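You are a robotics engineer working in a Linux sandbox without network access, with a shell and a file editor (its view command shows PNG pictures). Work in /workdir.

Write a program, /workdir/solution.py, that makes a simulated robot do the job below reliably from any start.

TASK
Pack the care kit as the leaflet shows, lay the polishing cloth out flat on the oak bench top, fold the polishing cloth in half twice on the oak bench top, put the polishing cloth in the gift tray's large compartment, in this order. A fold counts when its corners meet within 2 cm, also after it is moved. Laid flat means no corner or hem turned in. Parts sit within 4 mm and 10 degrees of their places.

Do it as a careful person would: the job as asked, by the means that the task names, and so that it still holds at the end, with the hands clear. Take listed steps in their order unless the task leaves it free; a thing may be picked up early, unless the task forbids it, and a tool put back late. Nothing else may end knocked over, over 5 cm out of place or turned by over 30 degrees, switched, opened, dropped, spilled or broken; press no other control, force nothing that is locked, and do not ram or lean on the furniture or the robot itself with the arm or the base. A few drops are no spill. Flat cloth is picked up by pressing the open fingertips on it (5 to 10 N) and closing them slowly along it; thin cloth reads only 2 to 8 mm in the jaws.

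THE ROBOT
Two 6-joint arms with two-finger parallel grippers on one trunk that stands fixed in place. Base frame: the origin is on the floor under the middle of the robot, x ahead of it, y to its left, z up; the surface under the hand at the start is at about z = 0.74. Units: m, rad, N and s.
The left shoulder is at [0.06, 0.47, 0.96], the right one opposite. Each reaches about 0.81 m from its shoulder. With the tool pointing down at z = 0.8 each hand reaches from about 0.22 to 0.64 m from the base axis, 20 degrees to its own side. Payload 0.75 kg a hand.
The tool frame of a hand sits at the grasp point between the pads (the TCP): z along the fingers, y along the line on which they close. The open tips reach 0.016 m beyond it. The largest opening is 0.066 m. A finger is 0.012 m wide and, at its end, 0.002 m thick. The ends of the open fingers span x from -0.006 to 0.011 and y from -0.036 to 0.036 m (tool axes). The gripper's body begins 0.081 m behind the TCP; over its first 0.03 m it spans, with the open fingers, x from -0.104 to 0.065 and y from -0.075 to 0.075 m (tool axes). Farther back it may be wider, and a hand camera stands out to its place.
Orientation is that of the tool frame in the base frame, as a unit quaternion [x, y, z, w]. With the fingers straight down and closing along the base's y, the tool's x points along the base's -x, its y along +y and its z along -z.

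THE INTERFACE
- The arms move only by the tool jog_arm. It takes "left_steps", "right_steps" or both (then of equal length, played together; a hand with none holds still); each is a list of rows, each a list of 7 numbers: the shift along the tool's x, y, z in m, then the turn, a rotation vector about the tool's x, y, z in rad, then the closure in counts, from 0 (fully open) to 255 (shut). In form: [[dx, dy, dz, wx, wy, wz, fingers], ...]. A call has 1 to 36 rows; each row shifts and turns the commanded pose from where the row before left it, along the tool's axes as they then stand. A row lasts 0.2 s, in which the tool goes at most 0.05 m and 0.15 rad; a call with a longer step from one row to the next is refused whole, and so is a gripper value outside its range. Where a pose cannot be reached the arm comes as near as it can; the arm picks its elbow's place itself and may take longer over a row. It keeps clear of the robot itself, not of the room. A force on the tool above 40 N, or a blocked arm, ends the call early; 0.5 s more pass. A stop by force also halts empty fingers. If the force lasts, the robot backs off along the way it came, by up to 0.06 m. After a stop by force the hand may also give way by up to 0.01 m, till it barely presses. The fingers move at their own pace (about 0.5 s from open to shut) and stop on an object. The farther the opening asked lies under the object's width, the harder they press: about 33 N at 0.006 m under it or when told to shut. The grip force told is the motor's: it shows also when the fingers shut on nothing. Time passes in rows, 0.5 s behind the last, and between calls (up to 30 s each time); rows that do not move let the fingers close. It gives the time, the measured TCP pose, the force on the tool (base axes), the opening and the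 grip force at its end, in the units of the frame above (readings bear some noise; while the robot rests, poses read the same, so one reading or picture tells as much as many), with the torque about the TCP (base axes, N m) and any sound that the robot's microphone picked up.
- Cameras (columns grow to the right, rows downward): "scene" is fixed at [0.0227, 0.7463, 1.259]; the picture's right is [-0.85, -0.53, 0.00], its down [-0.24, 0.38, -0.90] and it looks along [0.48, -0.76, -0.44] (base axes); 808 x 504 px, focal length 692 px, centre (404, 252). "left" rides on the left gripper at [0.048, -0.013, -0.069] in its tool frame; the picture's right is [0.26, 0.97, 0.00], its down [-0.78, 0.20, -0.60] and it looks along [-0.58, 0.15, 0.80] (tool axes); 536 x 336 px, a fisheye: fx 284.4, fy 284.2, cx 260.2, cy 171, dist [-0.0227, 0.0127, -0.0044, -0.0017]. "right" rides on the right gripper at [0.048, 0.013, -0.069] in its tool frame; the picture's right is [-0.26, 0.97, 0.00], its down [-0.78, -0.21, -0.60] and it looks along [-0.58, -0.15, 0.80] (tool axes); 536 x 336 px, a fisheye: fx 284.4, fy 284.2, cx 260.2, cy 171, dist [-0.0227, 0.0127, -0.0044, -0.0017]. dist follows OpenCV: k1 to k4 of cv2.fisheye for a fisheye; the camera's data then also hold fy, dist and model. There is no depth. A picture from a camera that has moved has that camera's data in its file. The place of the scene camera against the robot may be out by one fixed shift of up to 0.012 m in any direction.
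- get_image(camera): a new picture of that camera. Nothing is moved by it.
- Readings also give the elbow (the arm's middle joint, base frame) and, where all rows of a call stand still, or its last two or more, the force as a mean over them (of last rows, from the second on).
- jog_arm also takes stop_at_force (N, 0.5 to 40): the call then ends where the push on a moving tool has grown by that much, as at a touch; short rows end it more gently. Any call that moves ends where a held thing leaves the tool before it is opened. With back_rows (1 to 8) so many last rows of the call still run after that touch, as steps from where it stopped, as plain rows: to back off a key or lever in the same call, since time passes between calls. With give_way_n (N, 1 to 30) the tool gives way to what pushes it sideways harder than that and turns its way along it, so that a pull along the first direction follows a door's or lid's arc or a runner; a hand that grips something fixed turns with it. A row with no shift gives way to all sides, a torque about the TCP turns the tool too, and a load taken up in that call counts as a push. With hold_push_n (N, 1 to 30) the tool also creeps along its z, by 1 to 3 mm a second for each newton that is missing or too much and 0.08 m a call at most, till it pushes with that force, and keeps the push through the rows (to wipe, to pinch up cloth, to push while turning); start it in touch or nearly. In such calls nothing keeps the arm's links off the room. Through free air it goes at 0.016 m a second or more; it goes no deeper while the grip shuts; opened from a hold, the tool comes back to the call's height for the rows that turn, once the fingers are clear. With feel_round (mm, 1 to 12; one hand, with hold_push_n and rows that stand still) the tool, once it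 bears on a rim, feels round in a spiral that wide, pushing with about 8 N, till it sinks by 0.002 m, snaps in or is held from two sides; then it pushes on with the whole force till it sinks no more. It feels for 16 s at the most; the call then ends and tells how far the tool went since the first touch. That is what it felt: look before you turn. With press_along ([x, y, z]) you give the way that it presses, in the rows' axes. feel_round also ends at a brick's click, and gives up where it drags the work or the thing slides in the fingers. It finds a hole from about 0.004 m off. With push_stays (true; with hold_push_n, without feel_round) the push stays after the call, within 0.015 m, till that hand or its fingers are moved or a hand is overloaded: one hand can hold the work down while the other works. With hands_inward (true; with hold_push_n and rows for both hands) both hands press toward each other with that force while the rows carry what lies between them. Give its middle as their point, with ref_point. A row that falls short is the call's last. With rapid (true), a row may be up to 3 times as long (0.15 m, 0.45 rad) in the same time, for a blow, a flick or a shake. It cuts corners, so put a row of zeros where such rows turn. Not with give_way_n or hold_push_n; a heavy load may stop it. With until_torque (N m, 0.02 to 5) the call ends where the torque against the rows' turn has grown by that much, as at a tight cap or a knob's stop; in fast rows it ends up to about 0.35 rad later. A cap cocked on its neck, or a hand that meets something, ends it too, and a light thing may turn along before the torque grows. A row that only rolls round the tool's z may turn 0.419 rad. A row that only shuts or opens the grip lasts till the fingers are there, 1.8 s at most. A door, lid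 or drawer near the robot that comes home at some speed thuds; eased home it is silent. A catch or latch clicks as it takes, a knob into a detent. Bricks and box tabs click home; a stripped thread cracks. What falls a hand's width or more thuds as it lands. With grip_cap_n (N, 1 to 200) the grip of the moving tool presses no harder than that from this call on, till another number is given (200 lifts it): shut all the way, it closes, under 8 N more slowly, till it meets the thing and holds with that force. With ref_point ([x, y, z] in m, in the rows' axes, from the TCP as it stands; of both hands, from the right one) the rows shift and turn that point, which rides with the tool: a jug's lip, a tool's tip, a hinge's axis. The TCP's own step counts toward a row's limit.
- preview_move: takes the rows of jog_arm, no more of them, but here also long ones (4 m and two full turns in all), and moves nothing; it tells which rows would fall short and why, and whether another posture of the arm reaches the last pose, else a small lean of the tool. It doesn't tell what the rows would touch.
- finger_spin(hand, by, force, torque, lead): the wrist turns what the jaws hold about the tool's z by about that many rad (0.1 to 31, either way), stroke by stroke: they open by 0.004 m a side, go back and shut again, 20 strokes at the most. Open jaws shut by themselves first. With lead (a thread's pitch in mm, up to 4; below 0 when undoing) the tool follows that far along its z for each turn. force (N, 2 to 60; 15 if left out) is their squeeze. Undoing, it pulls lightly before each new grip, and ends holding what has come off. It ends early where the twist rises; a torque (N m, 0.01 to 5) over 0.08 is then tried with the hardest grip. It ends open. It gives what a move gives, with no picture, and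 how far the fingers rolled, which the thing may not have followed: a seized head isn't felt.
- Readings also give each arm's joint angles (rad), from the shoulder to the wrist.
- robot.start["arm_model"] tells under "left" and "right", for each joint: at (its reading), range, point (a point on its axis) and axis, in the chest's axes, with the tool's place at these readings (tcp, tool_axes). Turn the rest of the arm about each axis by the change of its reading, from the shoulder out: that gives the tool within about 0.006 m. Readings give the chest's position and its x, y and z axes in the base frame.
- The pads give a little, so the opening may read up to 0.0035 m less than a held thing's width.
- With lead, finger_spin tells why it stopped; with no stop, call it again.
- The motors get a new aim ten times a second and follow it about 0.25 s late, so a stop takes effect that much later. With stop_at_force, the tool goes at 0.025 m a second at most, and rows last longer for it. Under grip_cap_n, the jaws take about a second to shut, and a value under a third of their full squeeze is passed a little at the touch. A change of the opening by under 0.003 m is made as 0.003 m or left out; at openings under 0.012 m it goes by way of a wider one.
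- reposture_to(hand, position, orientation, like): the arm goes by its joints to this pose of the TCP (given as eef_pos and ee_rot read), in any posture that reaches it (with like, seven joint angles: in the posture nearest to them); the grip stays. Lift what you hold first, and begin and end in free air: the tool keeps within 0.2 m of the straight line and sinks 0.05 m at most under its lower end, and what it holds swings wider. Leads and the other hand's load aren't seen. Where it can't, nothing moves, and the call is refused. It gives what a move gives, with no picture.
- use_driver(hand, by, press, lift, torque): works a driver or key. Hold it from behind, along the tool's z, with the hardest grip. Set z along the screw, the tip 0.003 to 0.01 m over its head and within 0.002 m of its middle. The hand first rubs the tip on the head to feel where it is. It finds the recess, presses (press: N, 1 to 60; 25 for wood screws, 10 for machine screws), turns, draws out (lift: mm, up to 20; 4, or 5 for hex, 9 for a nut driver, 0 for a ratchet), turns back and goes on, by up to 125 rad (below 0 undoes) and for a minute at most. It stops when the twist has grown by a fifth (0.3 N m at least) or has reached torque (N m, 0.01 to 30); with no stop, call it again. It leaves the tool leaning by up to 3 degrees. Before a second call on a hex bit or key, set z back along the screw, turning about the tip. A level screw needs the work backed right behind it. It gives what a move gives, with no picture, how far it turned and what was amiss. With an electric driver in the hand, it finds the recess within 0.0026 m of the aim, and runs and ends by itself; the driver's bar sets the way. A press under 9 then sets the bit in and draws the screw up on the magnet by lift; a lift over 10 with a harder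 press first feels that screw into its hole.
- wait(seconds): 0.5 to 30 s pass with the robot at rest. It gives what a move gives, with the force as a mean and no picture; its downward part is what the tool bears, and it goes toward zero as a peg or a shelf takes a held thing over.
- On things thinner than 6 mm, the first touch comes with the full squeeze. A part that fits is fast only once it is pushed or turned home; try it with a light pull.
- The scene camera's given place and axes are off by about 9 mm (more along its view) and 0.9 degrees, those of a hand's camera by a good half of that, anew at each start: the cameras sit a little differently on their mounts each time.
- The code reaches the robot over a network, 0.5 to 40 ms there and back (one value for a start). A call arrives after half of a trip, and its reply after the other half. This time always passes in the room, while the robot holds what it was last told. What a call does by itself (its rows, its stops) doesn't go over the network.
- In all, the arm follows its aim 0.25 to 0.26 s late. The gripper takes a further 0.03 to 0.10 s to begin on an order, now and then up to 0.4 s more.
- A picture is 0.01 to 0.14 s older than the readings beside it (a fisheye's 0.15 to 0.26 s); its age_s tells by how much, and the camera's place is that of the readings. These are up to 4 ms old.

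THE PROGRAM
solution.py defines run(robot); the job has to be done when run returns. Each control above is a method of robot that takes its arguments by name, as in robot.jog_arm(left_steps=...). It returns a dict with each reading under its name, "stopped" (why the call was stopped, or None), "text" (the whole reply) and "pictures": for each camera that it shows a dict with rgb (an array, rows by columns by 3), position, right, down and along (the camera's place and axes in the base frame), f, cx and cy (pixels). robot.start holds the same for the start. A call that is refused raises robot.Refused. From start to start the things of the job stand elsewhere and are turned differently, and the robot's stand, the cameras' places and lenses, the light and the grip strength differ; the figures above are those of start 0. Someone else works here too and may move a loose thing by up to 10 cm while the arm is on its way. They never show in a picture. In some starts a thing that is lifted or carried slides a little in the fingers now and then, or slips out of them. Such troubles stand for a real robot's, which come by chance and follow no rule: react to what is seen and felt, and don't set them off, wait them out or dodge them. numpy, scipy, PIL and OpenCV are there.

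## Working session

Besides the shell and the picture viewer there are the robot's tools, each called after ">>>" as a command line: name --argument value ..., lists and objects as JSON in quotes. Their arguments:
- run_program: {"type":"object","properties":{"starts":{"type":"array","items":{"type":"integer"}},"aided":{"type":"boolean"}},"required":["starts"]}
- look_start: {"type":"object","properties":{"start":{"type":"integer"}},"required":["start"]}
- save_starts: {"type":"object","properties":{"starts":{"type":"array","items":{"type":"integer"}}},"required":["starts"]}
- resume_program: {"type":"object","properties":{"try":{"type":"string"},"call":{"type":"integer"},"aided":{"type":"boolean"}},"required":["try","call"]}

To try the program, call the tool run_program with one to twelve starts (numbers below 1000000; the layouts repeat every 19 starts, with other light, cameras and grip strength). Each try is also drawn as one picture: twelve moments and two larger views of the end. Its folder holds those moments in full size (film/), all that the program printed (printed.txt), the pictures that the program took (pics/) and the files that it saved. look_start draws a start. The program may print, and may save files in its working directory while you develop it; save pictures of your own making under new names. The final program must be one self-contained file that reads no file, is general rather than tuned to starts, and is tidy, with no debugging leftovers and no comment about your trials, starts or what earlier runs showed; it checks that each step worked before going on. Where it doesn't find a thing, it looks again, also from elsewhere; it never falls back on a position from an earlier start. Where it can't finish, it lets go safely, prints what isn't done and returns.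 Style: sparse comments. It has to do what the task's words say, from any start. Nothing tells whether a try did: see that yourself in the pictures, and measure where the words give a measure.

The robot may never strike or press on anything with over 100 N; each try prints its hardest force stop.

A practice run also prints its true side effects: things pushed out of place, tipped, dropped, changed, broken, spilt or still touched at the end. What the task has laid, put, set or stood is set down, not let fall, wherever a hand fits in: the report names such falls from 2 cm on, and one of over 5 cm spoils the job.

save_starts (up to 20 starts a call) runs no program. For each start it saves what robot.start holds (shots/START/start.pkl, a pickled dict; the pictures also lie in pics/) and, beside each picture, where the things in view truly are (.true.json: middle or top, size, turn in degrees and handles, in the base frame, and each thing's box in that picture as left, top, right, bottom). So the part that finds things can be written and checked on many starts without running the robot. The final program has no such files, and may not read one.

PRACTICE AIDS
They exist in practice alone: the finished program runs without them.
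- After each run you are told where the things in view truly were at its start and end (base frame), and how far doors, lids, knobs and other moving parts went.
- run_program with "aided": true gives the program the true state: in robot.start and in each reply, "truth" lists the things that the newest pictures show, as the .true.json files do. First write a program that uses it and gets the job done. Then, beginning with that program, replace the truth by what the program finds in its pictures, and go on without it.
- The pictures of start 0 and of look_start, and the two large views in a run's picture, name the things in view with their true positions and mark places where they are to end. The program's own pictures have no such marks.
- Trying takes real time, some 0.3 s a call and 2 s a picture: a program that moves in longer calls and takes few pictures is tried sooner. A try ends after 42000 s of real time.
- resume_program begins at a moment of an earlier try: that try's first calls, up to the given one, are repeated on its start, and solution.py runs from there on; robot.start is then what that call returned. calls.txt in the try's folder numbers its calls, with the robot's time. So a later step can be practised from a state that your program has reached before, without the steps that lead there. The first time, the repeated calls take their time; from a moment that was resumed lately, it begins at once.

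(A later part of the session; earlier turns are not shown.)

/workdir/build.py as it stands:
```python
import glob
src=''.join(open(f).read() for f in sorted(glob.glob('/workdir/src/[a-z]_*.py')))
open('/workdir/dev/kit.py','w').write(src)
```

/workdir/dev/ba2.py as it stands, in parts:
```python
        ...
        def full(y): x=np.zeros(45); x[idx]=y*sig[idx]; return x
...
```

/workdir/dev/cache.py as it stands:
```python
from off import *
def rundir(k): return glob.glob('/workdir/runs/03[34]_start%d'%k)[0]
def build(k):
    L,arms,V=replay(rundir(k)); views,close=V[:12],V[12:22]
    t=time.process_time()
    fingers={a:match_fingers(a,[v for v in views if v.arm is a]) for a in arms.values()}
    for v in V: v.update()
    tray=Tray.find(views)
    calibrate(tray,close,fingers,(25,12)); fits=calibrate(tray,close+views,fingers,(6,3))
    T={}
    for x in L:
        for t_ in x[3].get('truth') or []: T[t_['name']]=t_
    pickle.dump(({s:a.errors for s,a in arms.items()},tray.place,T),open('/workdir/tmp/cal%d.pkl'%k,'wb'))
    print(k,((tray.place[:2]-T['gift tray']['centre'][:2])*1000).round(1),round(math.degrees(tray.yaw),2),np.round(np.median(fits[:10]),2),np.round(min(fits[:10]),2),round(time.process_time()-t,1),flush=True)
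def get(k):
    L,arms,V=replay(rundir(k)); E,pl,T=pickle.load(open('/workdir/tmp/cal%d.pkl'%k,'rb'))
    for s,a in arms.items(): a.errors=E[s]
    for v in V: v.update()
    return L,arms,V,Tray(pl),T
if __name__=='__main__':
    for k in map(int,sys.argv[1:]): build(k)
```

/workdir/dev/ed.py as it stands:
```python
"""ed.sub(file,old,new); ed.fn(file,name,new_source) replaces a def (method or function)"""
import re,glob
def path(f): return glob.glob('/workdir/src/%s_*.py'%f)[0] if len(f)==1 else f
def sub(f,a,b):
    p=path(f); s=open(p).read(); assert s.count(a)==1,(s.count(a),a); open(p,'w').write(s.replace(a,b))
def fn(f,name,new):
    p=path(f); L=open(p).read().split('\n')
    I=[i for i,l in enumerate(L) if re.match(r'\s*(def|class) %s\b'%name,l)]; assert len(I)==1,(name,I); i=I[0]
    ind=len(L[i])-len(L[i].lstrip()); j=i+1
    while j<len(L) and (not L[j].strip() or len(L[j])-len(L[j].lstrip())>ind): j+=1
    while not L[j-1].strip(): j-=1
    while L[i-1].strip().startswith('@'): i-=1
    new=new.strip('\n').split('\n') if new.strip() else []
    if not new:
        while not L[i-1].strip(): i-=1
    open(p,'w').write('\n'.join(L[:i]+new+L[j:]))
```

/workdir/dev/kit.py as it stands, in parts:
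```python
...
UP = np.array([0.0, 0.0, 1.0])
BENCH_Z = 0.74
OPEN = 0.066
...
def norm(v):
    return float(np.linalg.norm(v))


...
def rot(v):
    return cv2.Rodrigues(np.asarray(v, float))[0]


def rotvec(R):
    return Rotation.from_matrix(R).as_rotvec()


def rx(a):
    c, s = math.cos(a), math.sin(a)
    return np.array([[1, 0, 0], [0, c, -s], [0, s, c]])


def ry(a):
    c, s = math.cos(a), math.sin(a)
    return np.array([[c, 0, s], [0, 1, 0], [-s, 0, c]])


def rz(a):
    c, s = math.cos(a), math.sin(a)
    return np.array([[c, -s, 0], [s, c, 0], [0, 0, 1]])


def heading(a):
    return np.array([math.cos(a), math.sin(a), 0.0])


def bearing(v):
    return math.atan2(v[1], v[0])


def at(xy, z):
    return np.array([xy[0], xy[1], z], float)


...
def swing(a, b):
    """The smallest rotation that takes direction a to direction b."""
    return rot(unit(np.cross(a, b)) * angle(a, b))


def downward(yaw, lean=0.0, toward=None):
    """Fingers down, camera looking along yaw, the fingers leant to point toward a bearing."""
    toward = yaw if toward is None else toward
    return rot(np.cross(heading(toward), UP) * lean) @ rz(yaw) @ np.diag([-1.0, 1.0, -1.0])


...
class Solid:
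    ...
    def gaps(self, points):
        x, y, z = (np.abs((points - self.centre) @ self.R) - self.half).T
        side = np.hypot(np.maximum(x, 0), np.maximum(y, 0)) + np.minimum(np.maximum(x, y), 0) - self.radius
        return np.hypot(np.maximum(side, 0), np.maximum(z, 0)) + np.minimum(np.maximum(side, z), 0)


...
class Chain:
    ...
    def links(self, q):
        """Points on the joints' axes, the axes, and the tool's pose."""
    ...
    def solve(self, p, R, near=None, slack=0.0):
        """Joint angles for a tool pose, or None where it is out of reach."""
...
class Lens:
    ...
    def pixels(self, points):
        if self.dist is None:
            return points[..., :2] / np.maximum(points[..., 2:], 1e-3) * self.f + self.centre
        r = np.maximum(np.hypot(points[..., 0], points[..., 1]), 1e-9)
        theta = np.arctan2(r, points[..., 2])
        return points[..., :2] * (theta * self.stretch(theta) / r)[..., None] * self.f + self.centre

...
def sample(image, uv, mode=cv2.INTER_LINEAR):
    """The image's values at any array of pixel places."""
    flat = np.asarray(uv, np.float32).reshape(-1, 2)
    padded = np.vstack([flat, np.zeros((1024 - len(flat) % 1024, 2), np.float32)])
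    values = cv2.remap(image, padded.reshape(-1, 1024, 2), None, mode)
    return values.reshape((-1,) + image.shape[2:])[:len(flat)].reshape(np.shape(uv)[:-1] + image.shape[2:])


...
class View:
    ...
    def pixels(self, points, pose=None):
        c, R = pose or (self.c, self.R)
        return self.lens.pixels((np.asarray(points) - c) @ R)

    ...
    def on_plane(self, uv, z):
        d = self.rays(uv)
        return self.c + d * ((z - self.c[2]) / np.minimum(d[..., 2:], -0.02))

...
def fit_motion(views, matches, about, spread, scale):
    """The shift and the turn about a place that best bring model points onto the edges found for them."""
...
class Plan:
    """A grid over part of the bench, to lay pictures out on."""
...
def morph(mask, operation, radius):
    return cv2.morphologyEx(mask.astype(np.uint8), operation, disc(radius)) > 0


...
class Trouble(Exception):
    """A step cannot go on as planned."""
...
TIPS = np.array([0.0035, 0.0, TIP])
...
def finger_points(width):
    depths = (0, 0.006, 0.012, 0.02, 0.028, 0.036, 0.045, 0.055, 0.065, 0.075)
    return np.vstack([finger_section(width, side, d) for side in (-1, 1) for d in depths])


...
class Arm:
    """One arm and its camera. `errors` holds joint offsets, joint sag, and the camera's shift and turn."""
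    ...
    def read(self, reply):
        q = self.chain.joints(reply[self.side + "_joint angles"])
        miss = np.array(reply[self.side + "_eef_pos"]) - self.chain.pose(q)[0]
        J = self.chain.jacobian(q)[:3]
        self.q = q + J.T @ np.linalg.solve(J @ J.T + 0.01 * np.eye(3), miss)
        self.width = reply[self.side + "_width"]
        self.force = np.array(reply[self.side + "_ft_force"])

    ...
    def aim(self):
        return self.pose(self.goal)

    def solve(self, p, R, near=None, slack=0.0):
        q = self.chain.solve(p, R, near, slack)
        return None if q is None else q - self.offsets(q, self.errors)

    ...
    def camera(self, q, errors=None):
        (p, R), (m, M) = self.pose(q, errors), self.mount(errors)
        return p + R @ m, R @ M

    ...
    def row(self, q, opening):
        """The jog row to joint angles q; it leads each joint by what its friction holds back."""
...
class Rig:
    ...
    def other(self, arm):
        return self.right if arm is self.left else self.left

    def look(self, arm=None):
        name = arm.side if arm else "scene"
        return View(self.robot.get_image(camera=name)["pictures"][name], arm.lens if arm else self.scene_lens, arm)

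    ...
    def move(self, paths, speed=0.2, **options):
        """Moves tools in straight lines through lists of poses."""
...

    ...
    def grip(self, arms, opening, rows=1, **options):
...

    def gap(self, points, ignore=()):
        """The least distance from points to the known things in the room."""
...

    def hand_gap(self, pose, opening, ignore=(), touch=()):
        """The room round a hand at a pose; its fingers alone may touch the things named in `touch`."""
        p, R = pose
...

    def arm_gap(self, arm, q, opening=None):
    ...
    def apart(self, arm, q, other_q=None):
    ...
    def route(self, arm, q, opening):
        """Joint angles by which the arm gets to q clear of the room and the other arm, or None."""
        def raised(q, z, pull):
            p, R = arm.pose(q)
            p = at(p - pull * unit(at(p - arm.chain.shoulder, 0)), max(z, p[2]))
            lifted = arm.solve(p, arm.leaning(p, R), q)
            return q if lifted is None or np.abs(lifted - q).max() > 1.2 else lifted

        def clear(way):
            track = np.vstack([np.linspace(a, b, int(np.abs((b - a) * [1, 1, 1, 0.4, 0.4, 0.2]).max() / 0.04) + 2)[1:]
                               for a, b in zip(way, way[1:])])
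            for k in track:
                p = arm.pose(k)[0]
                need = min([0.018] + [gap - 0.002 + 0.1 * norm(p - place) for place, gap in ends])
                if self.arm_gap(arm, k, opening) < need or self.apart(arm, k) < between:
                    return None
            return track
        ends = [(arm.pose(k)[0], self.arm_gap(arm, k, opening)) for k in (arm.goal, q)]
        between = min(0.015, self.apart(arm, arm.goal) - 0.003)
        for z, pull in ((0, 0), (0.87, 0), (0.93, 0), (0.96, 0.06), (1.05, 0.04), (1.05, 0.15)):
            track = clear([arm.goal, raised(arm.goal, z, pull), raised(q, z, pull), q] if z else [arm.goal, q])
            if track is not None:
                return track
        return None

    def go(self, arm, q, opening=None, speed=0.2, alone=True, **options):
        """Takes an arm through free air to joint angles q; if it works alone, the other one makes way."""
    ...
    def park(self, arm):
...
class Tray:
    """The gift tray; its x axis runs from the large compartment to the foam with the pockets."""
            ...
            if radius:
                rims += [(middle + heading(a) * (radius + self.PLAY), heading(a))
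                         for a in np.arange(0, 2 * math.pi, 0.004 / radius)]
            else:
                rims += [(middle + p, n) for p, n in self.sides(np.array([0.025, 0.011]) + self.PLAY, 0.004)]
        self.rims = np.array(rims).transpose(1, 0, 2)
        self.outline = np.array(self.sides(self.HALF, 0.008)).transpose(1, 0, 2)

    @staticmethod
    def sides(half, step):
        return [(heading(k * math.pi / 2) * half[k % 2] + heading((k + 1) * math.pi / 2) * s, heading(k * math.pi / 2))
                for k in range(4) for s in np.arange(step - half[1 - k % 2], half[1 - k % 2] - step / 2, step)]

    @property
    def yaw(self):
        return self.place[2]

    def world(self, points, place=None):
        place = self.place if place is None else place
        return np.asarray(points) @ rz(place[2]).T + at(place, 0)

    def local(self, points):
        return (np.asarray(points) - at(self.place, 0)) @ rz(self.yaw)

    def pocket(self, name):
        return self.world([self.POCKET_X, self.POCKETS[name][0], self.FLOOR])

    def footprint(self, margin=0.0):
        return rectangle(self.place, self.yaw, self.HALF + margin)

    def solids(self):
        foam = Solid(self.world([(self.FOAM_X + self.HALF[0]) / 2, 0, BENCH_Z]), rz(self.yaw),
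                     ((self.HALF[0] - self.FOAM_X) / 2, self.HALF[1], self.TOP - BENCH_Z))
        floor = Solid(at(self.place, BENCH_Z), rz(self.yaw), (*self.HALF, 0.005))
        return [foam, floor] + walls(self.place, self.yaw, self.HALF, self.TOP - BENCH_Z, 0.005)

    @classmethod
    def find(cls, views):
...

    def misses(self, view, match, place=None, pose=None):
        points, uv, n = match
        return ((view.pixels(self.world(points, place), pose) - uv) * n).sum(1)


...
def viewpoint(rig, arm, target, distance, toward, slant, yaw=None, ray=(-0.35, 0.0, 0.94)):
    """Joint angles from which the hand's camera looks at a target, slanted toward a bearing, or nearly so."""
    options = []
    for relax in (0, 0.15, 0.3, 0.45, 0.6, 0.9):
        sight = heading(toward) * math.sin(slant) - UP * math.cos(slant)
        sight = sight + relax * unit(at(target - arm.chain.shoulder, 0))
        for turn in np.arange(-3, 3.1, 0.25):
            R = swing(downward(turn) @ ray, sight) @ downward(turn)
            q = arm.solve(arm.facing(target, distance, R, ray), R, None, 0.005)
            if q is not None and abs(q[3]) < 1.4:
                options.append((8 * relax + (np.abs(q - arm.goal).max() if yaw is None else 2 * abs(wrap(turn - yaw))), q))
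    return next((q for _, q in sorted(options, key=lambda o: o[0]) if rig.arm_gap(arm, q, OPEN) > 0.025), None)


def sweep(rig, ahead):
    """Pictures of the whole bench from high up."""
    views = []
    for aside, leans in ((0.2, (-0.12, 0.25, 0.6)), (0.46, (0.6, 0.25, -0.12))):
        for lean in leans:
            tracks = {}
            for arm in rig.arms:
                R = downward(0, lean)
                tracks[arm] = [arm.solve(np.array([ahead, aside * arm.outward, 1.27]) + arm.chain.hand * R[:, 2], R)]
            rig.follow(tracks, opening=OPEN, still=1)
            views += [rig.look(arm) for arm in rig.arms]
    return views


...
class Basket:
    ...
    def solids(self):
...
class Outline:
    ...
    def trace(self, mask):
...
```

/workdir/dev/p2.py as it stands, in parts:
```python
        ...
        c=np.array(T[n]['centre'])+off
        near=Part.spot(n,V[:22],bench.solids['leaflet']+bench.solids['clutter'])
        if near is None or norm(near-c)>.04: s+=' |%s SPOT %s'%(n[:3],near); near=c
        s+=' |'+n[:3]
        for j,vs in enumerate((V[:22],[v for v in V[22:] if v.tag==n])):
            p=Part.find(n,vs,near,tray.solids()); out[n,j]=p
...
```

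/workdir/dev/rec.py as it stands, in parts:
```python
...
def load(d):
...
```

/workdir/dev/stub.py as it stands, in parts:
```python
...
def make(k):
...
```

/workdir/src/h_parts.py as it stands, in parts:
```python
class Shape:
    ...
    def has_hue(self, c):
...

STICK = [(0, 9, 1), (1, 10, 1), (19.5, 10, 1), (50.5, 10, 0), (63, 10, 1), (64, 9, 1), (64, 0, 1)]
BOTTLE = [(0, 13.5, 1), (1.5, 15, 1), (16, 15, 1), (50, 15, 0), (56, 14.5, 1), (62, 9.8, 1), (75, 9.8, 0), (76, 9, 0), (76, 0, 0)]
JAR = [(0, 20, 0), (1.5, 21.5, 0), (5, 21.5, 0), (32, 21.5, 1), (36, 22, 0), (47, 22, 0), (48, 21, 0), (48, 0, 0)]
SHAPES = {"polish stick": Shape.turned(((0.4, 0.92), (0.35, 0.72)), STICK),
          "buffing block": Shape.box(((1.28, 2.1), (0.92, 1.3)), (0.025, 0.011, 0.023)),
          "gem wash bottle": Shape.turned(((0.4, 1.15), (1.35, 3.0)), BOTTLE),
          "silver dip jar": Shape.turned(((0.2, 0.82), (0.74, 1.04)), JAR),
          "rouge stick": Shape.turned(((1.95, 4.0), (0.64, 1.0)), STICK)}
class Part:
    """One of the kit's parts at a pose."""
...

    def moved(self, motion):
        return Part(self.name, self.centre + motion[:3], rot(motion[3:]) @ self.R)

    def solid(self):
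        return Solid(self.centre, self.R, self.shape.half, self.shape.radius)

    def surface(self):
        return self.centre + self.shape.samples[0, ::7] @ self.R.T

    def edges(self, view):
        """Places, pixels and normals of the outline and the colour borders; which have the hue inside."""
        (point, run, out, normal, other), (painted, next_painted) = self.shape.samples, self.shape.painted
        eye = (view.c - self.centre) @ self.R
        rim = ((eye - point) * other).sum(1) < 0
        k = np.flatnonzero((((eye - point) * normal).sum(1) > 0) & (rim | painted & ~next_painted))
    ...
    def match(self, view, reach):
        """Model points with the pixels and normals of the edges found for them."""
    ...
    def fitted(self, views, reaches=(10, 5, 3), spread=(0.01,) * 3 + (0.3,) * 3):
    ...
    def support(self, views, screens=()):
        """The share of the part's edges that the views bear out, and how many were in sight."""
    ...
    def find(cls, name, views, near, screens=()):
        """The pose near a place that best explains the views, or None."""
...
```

```bash
cd /workdir && python3 - <<'E'
import sys; sys.path[:0]=['/workdir/dev']
from ed import *
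s=open('/workdir/src/h_parts.py').read()
a=s.index('STICK = ['); b=s.index('SHAPES = {')
s=s[:a]+'''STICK = [(0, 9.2, 1), (0.9, 10, 1), (20, 10, 1), (50.2, 10, 0), (63.1, 10, 1), (64, 9, 1), (64, 0, 1)]
BOTTLE = [(0, 13.7, 1), (1.5, 14.8, 1), (16, 15, 1), (49.5, 15, 0), (55, 14.3, 1), (61.6, 10, 1), (76, 10, 0), (76, 0, 0)]
JAR = [(0, 21.3, 0), (4.8, 21.9, 0), (32.9, 21.9, 1), (48, 21.8, 0), (48, 0, 0)]
'''+s[b:]
open('/workdir/src/h_parts.py','w').write(s)
sub('h','(0.025, 0.011, 0.023)','(0.0247, 0.0107, 0.0227)')
fn('h','spot','''
    @staticmethod
    def sightings(name, views, decoys):
        """The places where most views agree on the part's hue, away from other things that have it."""
        def patches(view):
            count, labels, stats, middles = cv2.connectedComponentsWithStats(
                morph(SHAPES[name].has_hue(view.rgb) & (view.clear > 0), cv2.MORPH_CLOSE, 2).astype(np.uint8))
            ranges = np.linalg.norm(view.on_plane(middles, BENCH_Z + 0.05) - view.c, axis=1)
            small = stats[:, 2:4].max(1) * ranges / view.lens.f[0] < 0.11
            return view.clear * (1 + (small[labels] & (labels > 0))).astype(np.uint8)
        plan = Plan((0.15, -0.6), (0.85, 0.75), 0.005)
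        points = np.array([np.dstack([plan.xy, np.full(plan.shape, BENCH_Z + h)]) for h in np.arange(0.01, 0.075, 0.01)])
        votes = np.array([sample(patches(v), v.pixels(points), cv2.INTER_NEAREST) for v in views])
        score = ndimage.uniform_filter((votes == 2).sum(0) / ((votes > 0).sum(0) + 2), (1, 3, 3))
        points, score = points[score > 0.2], score[score > 0.2]
        for solid in decoys:
            score[solid.gaps(points) < 0.02] = 0
        for _ in range(4):
            if score.any():
                yield points[score.argmax()]
                score[np.linalg.norm(points - points[score.argmax()], axis=1) < 0.06] = 0
''')
fn('h','moved','''
    def moved(self, motion):
        return Part(self.name, self.centre + motion[:3], rot(motion[3:]) @ self.R)

    def seen_from(self, pose):
        return Part(self.name, (self.centre - pose[0]) @ pose[1], pose[1].T @ self.R)

    def carried_by(self, pose):
        return Part(self.name, pose[0] + pose[1] @ self.centre, pose[1] @ self.R)

    def carrier(self, goal):
        """For a part given in tool axes, the tool's pose that brings it to the goal."""
        return goal.centre - goal.R @ self.R.T @ self.centre, goal.R @ self.R.T
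''')
sub('e','''    def misses(self, view, match''','''    def motion(self, views, reach, spread):
        return fit_motion(views, [self.match(v, reach) for v in views], at(self.place, self.TOP), spread, reach / 5)

    def follow(self, views):
        """Fits the tray's place to new views; tells whether they show it there."""
        before = self.place
        for reach in (25, 12, 6, 3):
            self.place = self.place + self.motion(views, reach, (0.01, 0.01, 0, 0, 0, 0.05))[[0, 1, 5]]
        for view in views:
            for reach in (8, 5, 3):
                motion = self.motion([view], reach, (0.003,) * 3 + (0.006,) * 3)
                back, middle = rot(-motion[3:]), at(self.place, self.TOP)
                view.c, view.R = middle + back @ (view.c - middle - motion[:3]), back @ view.R
        found = np.vstack([m[0][np.abs(self.misses(v, m)) < 1.5] for v in views for m in [self.match(v, 3)]])
        on_sides = np.isclose(np.abs(found[:, :2]), self.HALF)
        if min(*on_sides.sum(0), (~on_sides.any(1)).sum() / 3) < 8:
            self.place = before
        return self.place is not before

    def misses(self, view, match''')
sub('f','''    return next((q for _, q in sorted(options, key=lambda o: o[0]) if rig.arm_gap(arm, q, OPEN) > 0.025), None)''',
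'''    options.sort(key=lambda option: option[0])
    return next((q for _, q in options if rig.arm_gap(arm, q, OPEN) > 0.025 and rig.apart(arm, q) > 0.025), None)''')
sub('f','''def sweep(rig, ahead):''','''def inspect(rig, arm, target, distance, ways):
    """Pictures of a target from those of the given bearings and slants that the arm can manage."""
    views = []
    for toward, slant in ways:
        with contextlib.suppress(Trouble):
            rig.go(arm, viewpoint(rig, arm, target, distance, toward, slant), OPEN, alone=False, still=1)
            views.append(rig.look(arm))
    return views


def sweep(rig, ahead):''')
fn('d','settle','''
    def settle(self, arm, point=TIPS, within=0.0004, tries=5):
        """Works off what friction has left between the aim and the reading of a point of the tool."""
        for _ in range(tries):
            (p, R), (wanted, facing), goal = arm.pose(), arm.aim(), arm.goal
            if norm((wanted + facing @ point - p - R @ point) * (1, 1, 0.4)) < within:
                return
            pivots, axes, _, _ = arm.chain.links(arm.q)
            matters = np.linalg.norm(np.cross(axes, p + R @ point - pivots) * (1, 1, 0.4), axis=1) * np.abs(goal - arm.q) > within / 3
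            arm.command = arm.chain.pose(arm.q + arm.lead)
            arm.lead = np.where(matters & (arm.lead * np.sign(goal - arm.q) < 0.8 * Arm.LAG), 0.8 * Arm.LAG * np.sign(goal - arm.q), arm.lead)
            self.play({arm: [arm.row(goal, arm.opening)]}, trust=0.0)
''')
sub('d','((0, 0), (0.87, 0), (0.93, 0),','((0, 0), (0.84, 0), (0.87, 0), (0.9, 0), (0.93, 0),')
E
cat > src/i_packer.py <<'E'


class Packer:
    """Stands the parts in their pockets: one hand carries them, the other one's camera helps to aim."""
    BACK = 0.05

    def __init__(self, rig, tray, bench, arm):
        self.rig, self.tray, self.bench, self.arm, self.watcher = rig, tray, bench, arm, rig.other(arm)
        self.parts = {}

    def note(self, name, part):
        self.parts[name], self.rig.room[name] = part, [part.solid()] if part else []

    def screens(self, name):
        return [solid for other in ("tray", *SHAPES) if other != name for solid in self.rig.room.get(other, [])]

    def search(self, name, views):
        decoys = self.rig.room.get("leaflet", [])
        found = (Part.find(name, views, near, self.screens(name)) for near in Part.sightings(name, views, decoys))
        return next((part for part in found if part), None)

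    def review(self, views):
        """Looks in new views for the parts that are missing or no longer where they were; gives their names."""
        changed = []
        for name in SHAPES:
            part = self.parts.get(name)
            share, count = part.fitted(views, (6, 3), (0.003,) * 3 + (0.03,) * 3).support(views, self.screens(name)) if part else (0, math.inf)
            if share < 0.2 and count > 60 * len(views) ** 0.5:
                self.note(name, self.search(name, views))
                changed += [name] * bool(part or self.parts[name])
        return changed

    def locate(self, name):
        """Finds a part anew in close pictures, if need be after a look over the whole bench."""
        for attempt in range(3):
            if self.parts.get(name) is None:
                self.rig.park(self.arm)
                views = sweep(self.rig, 0.32 + 0.03 * attempt)
                self.find_tray(views)
                self.review(views + inspect(self.rig, self.arm, self.tray.world([0, 0.18 * self.arm.outward, BENCH_Z]), 0.35,
                                            ((-1.4, 0.6), (1.0, 0.6))[:attempt]))
            if self.parts[name]:
                near = self.parts[name].centre
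                ahead = bearing(near - self.arm.chain.shoulder) + 0.3 * attempt
                views = inspect(self.rig, self.arm, near, 0.22, ((ahead + 1.2, 0.55), (ahead, 0.1), (ahead - 1.0, 0.65)))
                self.note(name, Part.find(name, views, near, self.screens(name)))
                if name not in self.review(views) and self.parts[name]:
                    return self.parts[name]
        raise Trouble(f"the {name} is nowhere to be seen")

    def find_tray(self, views):
        if not self.tray.follow([copy.copy(v) for v in views]):
            views = views + inspect(self.rig, self.watcher, at(self.tray.place, Tray.TOP), 0.38, ((1.2, 0.5), (0.3, 0.4)))
            tray = Tray.find(views)
            if tray is None or not tray.follow([copy.copy(v) for v in views]):
                raise Trouble("the gift tray is nowhere to be seen")
            self.tray.place = tray.place
        self.rig.room["tray"] = self.tray.solids()

    def seats(self, name):
        """The poses in which a part sits in its pocket."""
        shape = SHAPES[name]
        turns = [rz(k * math.pi / 12) for k in range(24)] if shape.radius else [np.eye(3), rx(math.pi), ry(math.pi), rz(math.pi)]
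        return [Part(name, self.tray.pocket(name) + shape.half[2] * UP, rz(self.tray.yaw) @ R) for R in turns]

    def nearest_seat(self, part):
        seat = max(self.seats(part.name), key=lambda s: np.trace(s.R.T @ part.R))
        return Part(part.name, seat.centre, swing(part.R[:, 2], UP) @ part.R) if part.shape.radius else seat

    def packed(self, part):
        seat = self.nearest_seat(part)
        return norm((part.centre - seat.centre) * (1, 1, 0.8)) < 0.005 and norm(rotvec(seat.R.T @ part.R)) < 0.12

    def rests(self, part, upright):
        """Poses on a free part of the bench, in which a part can be set down to be taken better."""
        shape, shoulder = part.shape, self.arm.chain.shoulder
        places = [at(shoulder + reach * heading(a), BENCH_Z + 0.004) for reach in (0.38, 0.42) for a in np.arange(-0.6, 0.7, 0.1)]
        place = min(places, key=lambda p: norm(p - part.centre) - 10 * min(0.11, self.rig.gap(p[None], ("bench", part.name))))
        turns = [np.eye(3), rx(math.pi)][:1 if shape.radius else 2] if upright else [ry(-math.pi / 2) @ rz(a) for a in (0, math.pi)]
        return [Part(part.name, at(place, BENCH_Z + (shape.half[2] if upright else shape.radius or shape.half[0])),
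                     rz(bearing(place - shoulder) + yaw) @ R) for R in turns for yaw in (np.arange(-3, 3, 0.3) if upright else (-0.8, 0, 0.8))]

    def strain(self, name, poses, opening, least):
        """A cost for how awkward and tight some poses of the hand are; infinite if one cannot be taken."""
        joints = [self.arm.solve(*pose, None, 0.012) for pose in poses]
        if any(q is None or q[4] < 0.2 or abs(q[3]) > 1.5 or np.abs(q - joints[0]).max() > 1 for q in joints):
            return math.inf
        room = min(self.rig.hand_gap(pose, opening, (name,), ("bench", "board")) for pose in poses)
        floor = self.rig.gap(poses[0][0] + finger_points(round(opening, 3)) @ poses[0][1].T, (name,))
        if room < least or floor < 0.001:
            return math.inf
        stretch = norm(self.arm.chain.links(joints[0])[0][3] - self.arm.chain.shoulder) / self.arm.chain.span
        return 150 * max(0.0, 0.014 - room) + 0.1 * abs(joints[0][5]) + max(0.0, 0.6 - joints[0][4]) + 12 * max(0.0, stretch - 0.92)

    def grasps(self, part):
        """For each slant of the fingers against the part's axis, the best pose and opening to take it with."""
        shape = part.shape
        frames = [[rz(k * math.pi / 12) for k in range(24)]] if shape.radius else [
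            [rx(flip) @ rz(k * math.pi / 2)] for flip in (0, math.pi) for k in range(4)]
        top = shape.profile[shape.profile[:, 0] > shape.radius - 0.0003, 2].max() if shape.radius else shape.half[2]
        holds = sorted((15 * abs(below - 0.012) + 60 * (0.011 - depth) + 40 * (0.018 - play), below, depth, play)
                       for below in (0.007, 0.012, 0.02, 0.028) for depth in (0.011, 0.007, 0.004) for play in (0.018, 0.01))
        for group, slant in itertools.product(frames, np.arange(-2.7, 2.71, 0.15)):
            options = [(math.inf,)]
            for frame in group:
                R = part.R @ frame @ downward(0, slant)
                if R[2, 2] > -0.45 or abs(R[2, 1]) > 0.33 or not shape.radius and abs(slant) > 1.6:
                    continue
                width = 2 * (shape.radius or abs(frame[:, 1] @ shape.half))
                for cost, below, depth, play in holds:
                    cost += abs(R[2, 1]) + 0.6 * abs(slant - 0.25)
                    if cost < options[-1][0]:
                        p, opening = part.centre + (top - below) * part.R[:, 2] - R @ (TIPS - depth * UP), min(OPEN, width + play)
                        cost += self.strain(part.name, [(p - s * self.BACK * R[:, 2], R) for s in (0, 0.4, 1)], opening, 0.003)
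                        if cost < options[-1][0]:
                            held = Part(part.name, part.centre, part.R @ frame if shape.radius else part.R)
                            options.append((cost, (p, R), opening, held.seen_from((p, R))))
            yield from options[1:][-1:]

    def placing(self, held, opening, goals):
        """The cost of the easiest of the goals for a part in the hand, and that goal."""
        def cost(goal):
            p, R = held.carrier(goal)
            return self.strain(held.name, [(p, R), (p + 0.04 * UP, R), (p - self.BACK * R[:, 2], R)], opening, 0.004)
        return min(((cost(goal), goal) for goal in goals), key=lambda option: option[0])

    def destinations(self, part):
        return self.seats(part.name), self.rests(part, True), self.rests(part, False)

    def plan(self, part):
        """The best grasp, and whether it leads straight to the pocket (0) or to a rest on the bench (1, 2)."""
        best, grasps = (math.inf, None, None), sorted(self.grasps(part), key=lambda grasp: grasp[0])
        for kind, goals in enumerate(self.destinations(part)):
            for cost, pose, opening, held in grasps:
                if cost + 2.5 * kind < best[0]:
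                    total = cost + 2.5 * kind + self.placing(held, opening - 0.006, goals)[0]
                    best = min(best, (total, (pose, opening, held), kind), key=lambda option: option[0])
        if best[1] is None:
            raise Trouble(f"there is no room to take the {part.name}")
        return best[1:]

    def take(self, part, pose, opening, held):
        rig, arm, (p, R) = self.rig, self.arm, pose
        rig.go(arm, arm.solve(p - self.BACK * R[:, 2], R), opening, still=1)
        view = rig.look(arm)
        seen = part.fitted([view], (12, 6, 3), (0.004, 0.004, 0, 0, 0, 0))
        if seen.support([view])[0] < 0.12 or norm(seen.centre - part.centre) > 0.008:
            raise Trouble(f"the {part.name} has moved")
        p = p + (seen.centre - part.centre) @ R[:, 1] * R[:, 1]
        rig.move({arm: [(p - 0.025 * R[:, 2], R)]}, 0.06, trust=1)
        rig.move({arm: [(p, R)]}, 0.04, trust=0)
        rig.settle(arm, within=0.001, tries=3)
        held = held.carried_by((p, R)).seen_from(arm.pose())
        rig.grip([arm], max(0.0, opening - 0.026), 5)
        rig.grip([arm], 0.0)
        if not opening - 0.026 < arm.width < opening - 0.005:
            raise Trouble(f"the fingers have missed the {part.name}")
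        self.note(part.name, None)
        arm.load = held.surface()
        rig.move({arm: [(p + 0.03 * UP, R)]}, 0.06)
        return held

    def watch(self, held):
        """Measures with both hands' cameras how a part sits in the hand, against the tray."""
        views = [self.rig.look(arm) for arm in self.rig.arms]
        if not self.tray.follow(views):
            return None
        part = held.carried_by(self.arm.pose()).fitted(views, (14, 10, 5, 3))
        if part.support(views)[0] < 0.3:
            part = Part.find(held.name, views, part.centre) or part
        if part.support(views)[0] < 0.2:
            raise Trouble(f"the {held.name} cannot be seen in the hand")
        return part.seen_from(self.arm.pose())

    def insert(self, held):
        rig, arm, depth = self.rig, self.arm, Tray.TOP - Tray.FLOOR
        cost, seat = self.placing(held, arm.width + 0.012, self.seats(held.name))
        if cost == math.inf:
            raise Trouble(f"the {held.name}'s pocket is out of reach")

        def lower(height, speed=0.04):
            p, R = held.carrier(self.nearest_seat(held.carried_by(arm.pose())))
            rig.move({arm: [(p + height * UP, R)]}, speed, trust=0)
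        p, R = held.carrier(seat)
        rig.go(arm, arm.solve(p + (depth + 0.02) * UP, R), speed=0.15)
        ahead = self.tray.yaw + 0.75 * arm.outward
        rig.go(self.watcher, viewpoint(rig, self.watcher, at(seat.centre, Tray.TOP + 0.015), 0.26, ahead, 0.95, ahead), OPEN, alone=False, still=1)
        for _ in range(8):
            held = self.watch(held)
            if held is None:
                raise Trouble("the gift tray has moved")
            foot = held.centre - held.R[:, 2] * held.shape.half[2] * np.sign(arm.pose()[1][2] @ held.R[:, 2])
            miss = arm.pose()[0] + arm.pose()[1] @ foot - self.tray.pocket(held.name)
            if norm(miss[:2]) > 0.0007 or miss[2] > depth + 0.008:
                lower(depth + 0.004)
                rig.settle(arm, foot)
                continue
            lower(depth - 0.005, 0.02)
            if arm.pose()[0][2] - arm.aim()[0][2] < 0.0025:
                lower(0.0, 0.03)
                return self.release(held)
            lower(depth + 0.012)
        raise Trouble(f"the {held.name} does not go into its pocket")

    def set_down(self, held, goals):
        p, R = held.carrier(self.placing(held, self.arm.width + 0.012, goals)[1])
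        self.rig.go(self.arm, self.arm.solve(p + 0.03 * UP, R), speed=0.15, trust=1)
        self.rig.move({self.arm: [(p - 0.002 * UP, R)]}, 0.03, trust=0)
        self.release(held)

    def release(self, held):
        rig, arm = self.rig, self.arm
        self.note(held.name, held.carried_by(arm.pose()))
        rig.grip([arm], min(OPEN, arm.width + 0.012), 3)
        arm.load, (p, R) = np.zeros((0, 3)), arm.aim()
        rig.move({arm: [(p - self.BACK * R[:, 2], R)]}, 0.06, still=1)
E
python3 build.py
cat > dev/p6.py <<'E'
from stub import *
def setup(k):
    rig,tray,bench,basket=make(k); P=pickle.load(open('/workdir/tmp/parts%d.pkl'%k,'rb'))
    pk=Packer(rig,tray,bench,rig.left)
    for n in SHAPES: pk.note(n,Part(n,*(P[n,1] or P[n,0])))
    for a in rig.arms: rig.park(a)
    return rig,pk
if __name__=='__main__':
  for k in map(int,sys.argv[1:]):
    rig,pk=setup(k); arm=pk.arm; s='%2d'%k; t0=time.process_time()
    for n in SHAPES:
        s+=' |'+n[:3]
        try:
          for it in range(3):
            part=pk.parts[n]; ((p,R),op,held),kind=pk.plan(part)
            goals=pk.destinations(part)[kind]; c,goal=pk.placing(held,op-.006,goals); p2,R2=held.carrier(goal)
            s+=' k%d s%d g%d/%d'%(kind,math.degrees(math.atan2(-held.R[0,2],-held.R[2,2])) if part.shape.radius else math.degrees(math.atan(held.R[0,2]/held.R[2,2])),1000*rig.hand_gap((p,R),op,(n,),('bench','board')),1000*rig.hand_gap((p2,R2),op-.006,(n,),('bench','board')))
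            rig.go(arm,arm.solve(p-.05*R[:,2],R),op); rig.move({arm:[(p,R),(p+.03*UP,R)]}); pk.note(n,None); arm.load=held.surface()
            rig.go(arm,arm.solve(p2+.04*UP,R2))
            if kind==0:
                rig.go(pk.watcher,viewpoint(rig,pk.watcher,at(goal.centre,Tray.TOP+.015),.26,.75,.95,.75),OPEN,alone=False); d=at(goal.centre,Tray.TOP+.015)-pk.watcher.camera(pk.watcher.q)[0]
                if abs(bearing(d)-.75)>.1: s+=' W%.2f'%bearing(d)
            rig.move({arm:[(p2,R2),(p2-.05*R2[:,2],R2)]}); arm.load=np.zeros((0,3)); pk.note(n,goal)
            if kind==0: rig.park(pk.watcher); break
        except Trouble as e: s+=' '+str(e)
    print(s,'%.0fs'%(time.process_time()-t0),flush=True)
E
sed -i "s/near=Part.spot(n,V\[:22\],bench.solids\['leaflet'\]+bench.solids\['clutter'\])/near=next(Part.sightings(n,V[:12],bench.solids['leaflet']),None)/; s/enumerate((V\[:22\],/enumerate((V[:12],/" dev/p2.py
cat > dev/par.sh <<'E'
cd /workdir/dev; export OMP_NUM_THREADS=1 OPENBLAS_NUM_THREADS=1; (python3 $1 0 1 2 3 4 5 6 7 8 9 > ../tmp/a.txt 2>&1 &  python3 $1 10 11 12 13 14 15 16 17 18 > ../tmp/b.txt 2>&1; wait); cat ../tmp/a.txt ../tmp/b.txt
E
sh dev/par.sh p2.py; sh dev/par.sh p6.py
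```

```text
 0 |pol 3.3/179/37 1.9/0/56 |buf 1.9/1/87 4.3/0/77 |gem 1.7/-1/66 4.2/0/80 |sil 1.4/1/63 2.5/0/60 |rou 6.0/14/39 1.6/1/67 5s
 1 |pol 11.1/162/10 3.2/1/70 |buf 3.9/1/88 3.4/1/96 |gem 12.7/29/29 3.6/1/53 |sil 6.8/2/35 3.9/1/51 |rou 3.7/1/61 2.7/1/69 5s
 2 |pol 2.5/-2/36 2.5/-1/82 |buf 2.6/85/50 1.7/1/94 |gem 2.8/3/58 3.7/1/54 |sil 1.1/1/42 2.6/1/56 |rou 1.0/2/38 2.3/1/64 5s
 3 |pol 1.3/0/66 2.9/-1/80 |buf 13.0/-8/22 1.3/-1/97 |gem 0.9/0/63 4.1/0/56 |sil SPOT [0.7  0.16 0.81] |sil 1.3/1/57 3.4/2/54 |rou 1.9/1/62 2.7/2/61 5s
 4 |pol 3.0/1/45 3.4/0/86 |buf 2.7/1/97 2.5/2/93 |gem 25.0/48/31 3.2/0/79 |sil 4.4/1/50 2.6/1/66 |rou NONE 2.0/1/68 5s
 5 |pol 10.2/-2/21 2.9/0/80 |buf 1.4/1/85 3.0/1/95 |gem 38.2/131/15 4.0/1/55 |sil SPOT [0.785 0.19  0.8  ] |sil NONE 1.9/1/69 |rou 10.0/21/35 NONE 4s
 6 |pol 1.7/-1/48 1.4/0/86 |buf 2.8/1/86 2.1/0/95 |gem 3.2/-2/50 2.3/0/81 |sil SPOT [0.71  0.215 0.75 ] |sil 2.4/0/53 2.7/1/67 |rou 11.3/28/28 2.2/1/64 5s
 7 |pol 1.1/-1/59 3.0/-1/87 |buf 1.9/86/48 2.9/1/98 |gem NONE 4.3/0/56 |sil SPOT [0.765 0.22  0.77 ] |sil 2.4/1/56 3.4/0/67 |rou 16.9/40/30 4.2/1/61 5s
 8 |pol 11.1/23/16 0.8/1/62 |buf 1.2/2/50 0.9/1/87 |gem NONE 3.1/1/56 |sil SPOT [0.74  0.135 0.76 ] |sil 1.0/2/51 2.2/0/68 |rou 2.0/1/63 4.1/1/77 5s
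 9 |pol 4.7/2/60 2.4/0/83 |buf NONE 2.3/-3/96 |gem 3.9/1/52 3.3/0/56 |sil SPOT [0.73 0.18 0.8 ] |sil NONE 2.8/1/65 |rou 3.8/1/58 1.8/1/63 5s
10 |pol 1.3/-3/48 1.0/0/83 |buf 1.6/0/66 3.0/1/85 |gem NONE 2.7/-3/61 |sil NONE 1.4/0/68 |rou 2.4/0/37 1.3/0/80 5s
11 |pol 2.4/-1/59 1.9/-1/82 |buf 3.2/1/36 2.6/-2/82 |gem NONE 3.1/1/51 |sil 7.6/-1/37 NONE |rou 17.4/40/28 2.4/1/60 5s
12 |pol 9.6/22/24 2.9/1/62 |buf 3.8/0/88 2.5/0/93 |gem NONE 4.5/1/82 |sil 5.1/1/51 3.6/0/62 |rou 3.2/-2/54 2.9/-1/83 5s
13 |pol 2.9/1/53 2.9/-1/80 |buf 2.4/1/78 1.9/2/63 |gem 5.8/14/30 2.8/2/41 |sil 1.0/1/56 2.8/1/61 |rou 2.8/1/52 2.6/-1/83 5s
14 |pol 7.5/173/31 3.4/1/68 |buf 4.4/87/70 4.4/2/92 |gem 3.7/1/68 3.4/0/70 |sil 4.2/1/44 4.2/0/69 |rou 10.0/23/30 3.4/0/57 5s
15 |pol 15.1/156/14 2.9/1/64 |buf 4.3/0/60 1.7/-1/93 |gem 8.8/18/21 3.2/1/54 |sil 3.6/1/69 2.6/0/59 |rou 3.3/1/55 2.6/1/61 5s
16 |pol 0.7/0/61 1.5/0/86 |buf 1.7/1/89 2.4/1/86 |gem 2.6/1/63 2.4/1/50 |sil 1.5/2/64 1.8/1/64 |rou 1.9/2/64 0.1/0/82 5s
17 |pol 1.6/-1/59 1.9/0/87 |buf 3.0/0/69 2.7/0/98 |gem 4.3/6/46 2.4/0/52 |sil 3.7/2/54 2.0/0/64 |rou NONE 1.6/1/64 5s
18 |pol 10.4/156/28 1.4/1/64 |buf 2.8/-2/76 1.7/-3/90 |gem 10.0/20/11 2.7/1/52 |sil SPOT [0.7  0.32 0.8 ] |sil 3.8/0/45 1.4/0/68 |rou 3.5/0/63 1.2/0/82 5s
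 0 |pol k0 s34 g14/18 |buf k0 s34 g15/9 |gem k2 s120 g7/40 k0 s51 g22/6 |sil k0 s0 g29/4 |rou k0 s0 g58/14 13s
 1 |pol k0 s34 g30/18 |buf k0 s51 g17/7 |gem k0 s17 g20/5 |sil k0 s-34 g18/8 |rou k0 s8 g56/15 11s
 2 |pol k0 s51 g30/22 |buf k0 s-34 g16/6 |gem k0 s42 g14/10 |sil k0 s0 g18/4 |rou k0 s8 g55/15 10s
 3 |pol k0 s34 g13/27 |buf k0 s51 g12/4 |gem k0 s34 g15/10 |sil k0 s0 g65/4 |rou k0 s17 g59/14 10s
 4 |pol k0 s60 g18/15 |buf k0 s25 g13/7 |gem k2 s111 g47/55 k0 s51 g28/6 |sil k0 s0 g39/4 |rou k0 s8 g75/15 11s
 5 |pol k0 s51 g27/22 |buf k1 s8 g24/83 k1 s8 g83/83 k1 s8 g83/83 |gem k0 s17 g79/5 |sil k0 s0 g35/4 |rou k0 s8 g44/15 13s
 6 |pol k0 s25 g12/29 |buf k0 s42 g16/6 |gem k2 s94 g22/39 k0 s51 g28/11 |sil k0 s60 g14/10 |rou k0 s8 g101/15 14s
 7 |pol k0 s34 g13/27 |buf k1 s0 g49/67 k0 s-34 g9/11 |gem k0 s17 g32/5 |sil k0 s0 g40/4 |rou k0 s17 g17/14 11s
 8 |pol k0 s34 g15/18 |buf k1 s-8 g48/74 k0 s-34 g9/11 |gem k0 s17 g26/5 |sil k0 s0 g46/4 |rou k2 s120 g16/49 k0 s51 g18/14 19s
 9 |pol k0 s-51 g34/24 |buf k1 s-42 g14/16 k1 s0 g64/64 k1 s0 g64/64 |gem k0 s60 g14/12 a pose is out of reach |sil k0 s0 g50/4 |rou k0 s8 g81/15 14s
10 |pol k0 s34 g13/27 |buf k1 s0 g31/90 k1 s0 g90/90 k1 s0 g90/90 |gem k2 s103 g35/31 k0 s51 g20/10 |sil k0 s60 g22/5 |rou k0 s51 g27/14 14s
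11 |pol k0 s34 g14/27 |buf k1 s-8 g41/54 k0 s-34 g14/6 |gem k0 s17 g18/5 |sil k0 s34 g20/8 |rou k0 s8 g85/15 16s
12 |pol k0 s34 g16/18 |buf k0 s-42 g8/11 |gem k2 s120 g29/48 k0 s51 g21/6 |sil k0 s0 g28/4 |rou k0 s17 g15/13 11s
13 |pol k0 s51 g17/24 |buf k0 s42 g13/11 |gem k0 s17 g47/5 |sil k0 s0 g14/4 |rou k0 s51 g28/17 11s
14 |pol k0 s25 g42/18 |buf k0 s-42 g13/9 |gem k2 s94 g23/53 k0 s51 g14/6 |sil k0 s0 g18/4 |rou k0 s8 g17/15 10s
15 |pol k0 s34 g16/18 |buf k1 s60 g8/22 k0 s-34 g15/6 |gem k0 s17 g65/5 |sil k0 s0 g50/4 |rou k0 s17 g42/14 14s
16 |pol k0 s60 g33/16 |buf k0 s-34 g15/9 |gem k0 s17 g47/5 |sil k0 s0 g55/4 |rou k0 s51 g26/14 11s
17 |pol k0 s34 g13/29 |buf k1 s0 g30/82 k0 s-34 g14/6 |gem k0 s-17 g14/10 |sil k0 s60 g26/5 |rou k0 s8 g45/15 17s
18 |pol k0 s34 g32/18 |buf k1 s-42 g14/16 k0 s34 g70/11 |gem k0 s25 g15/9 |sil k0 s0 g27/4 |rou k0 s51 g27/14 15s
```

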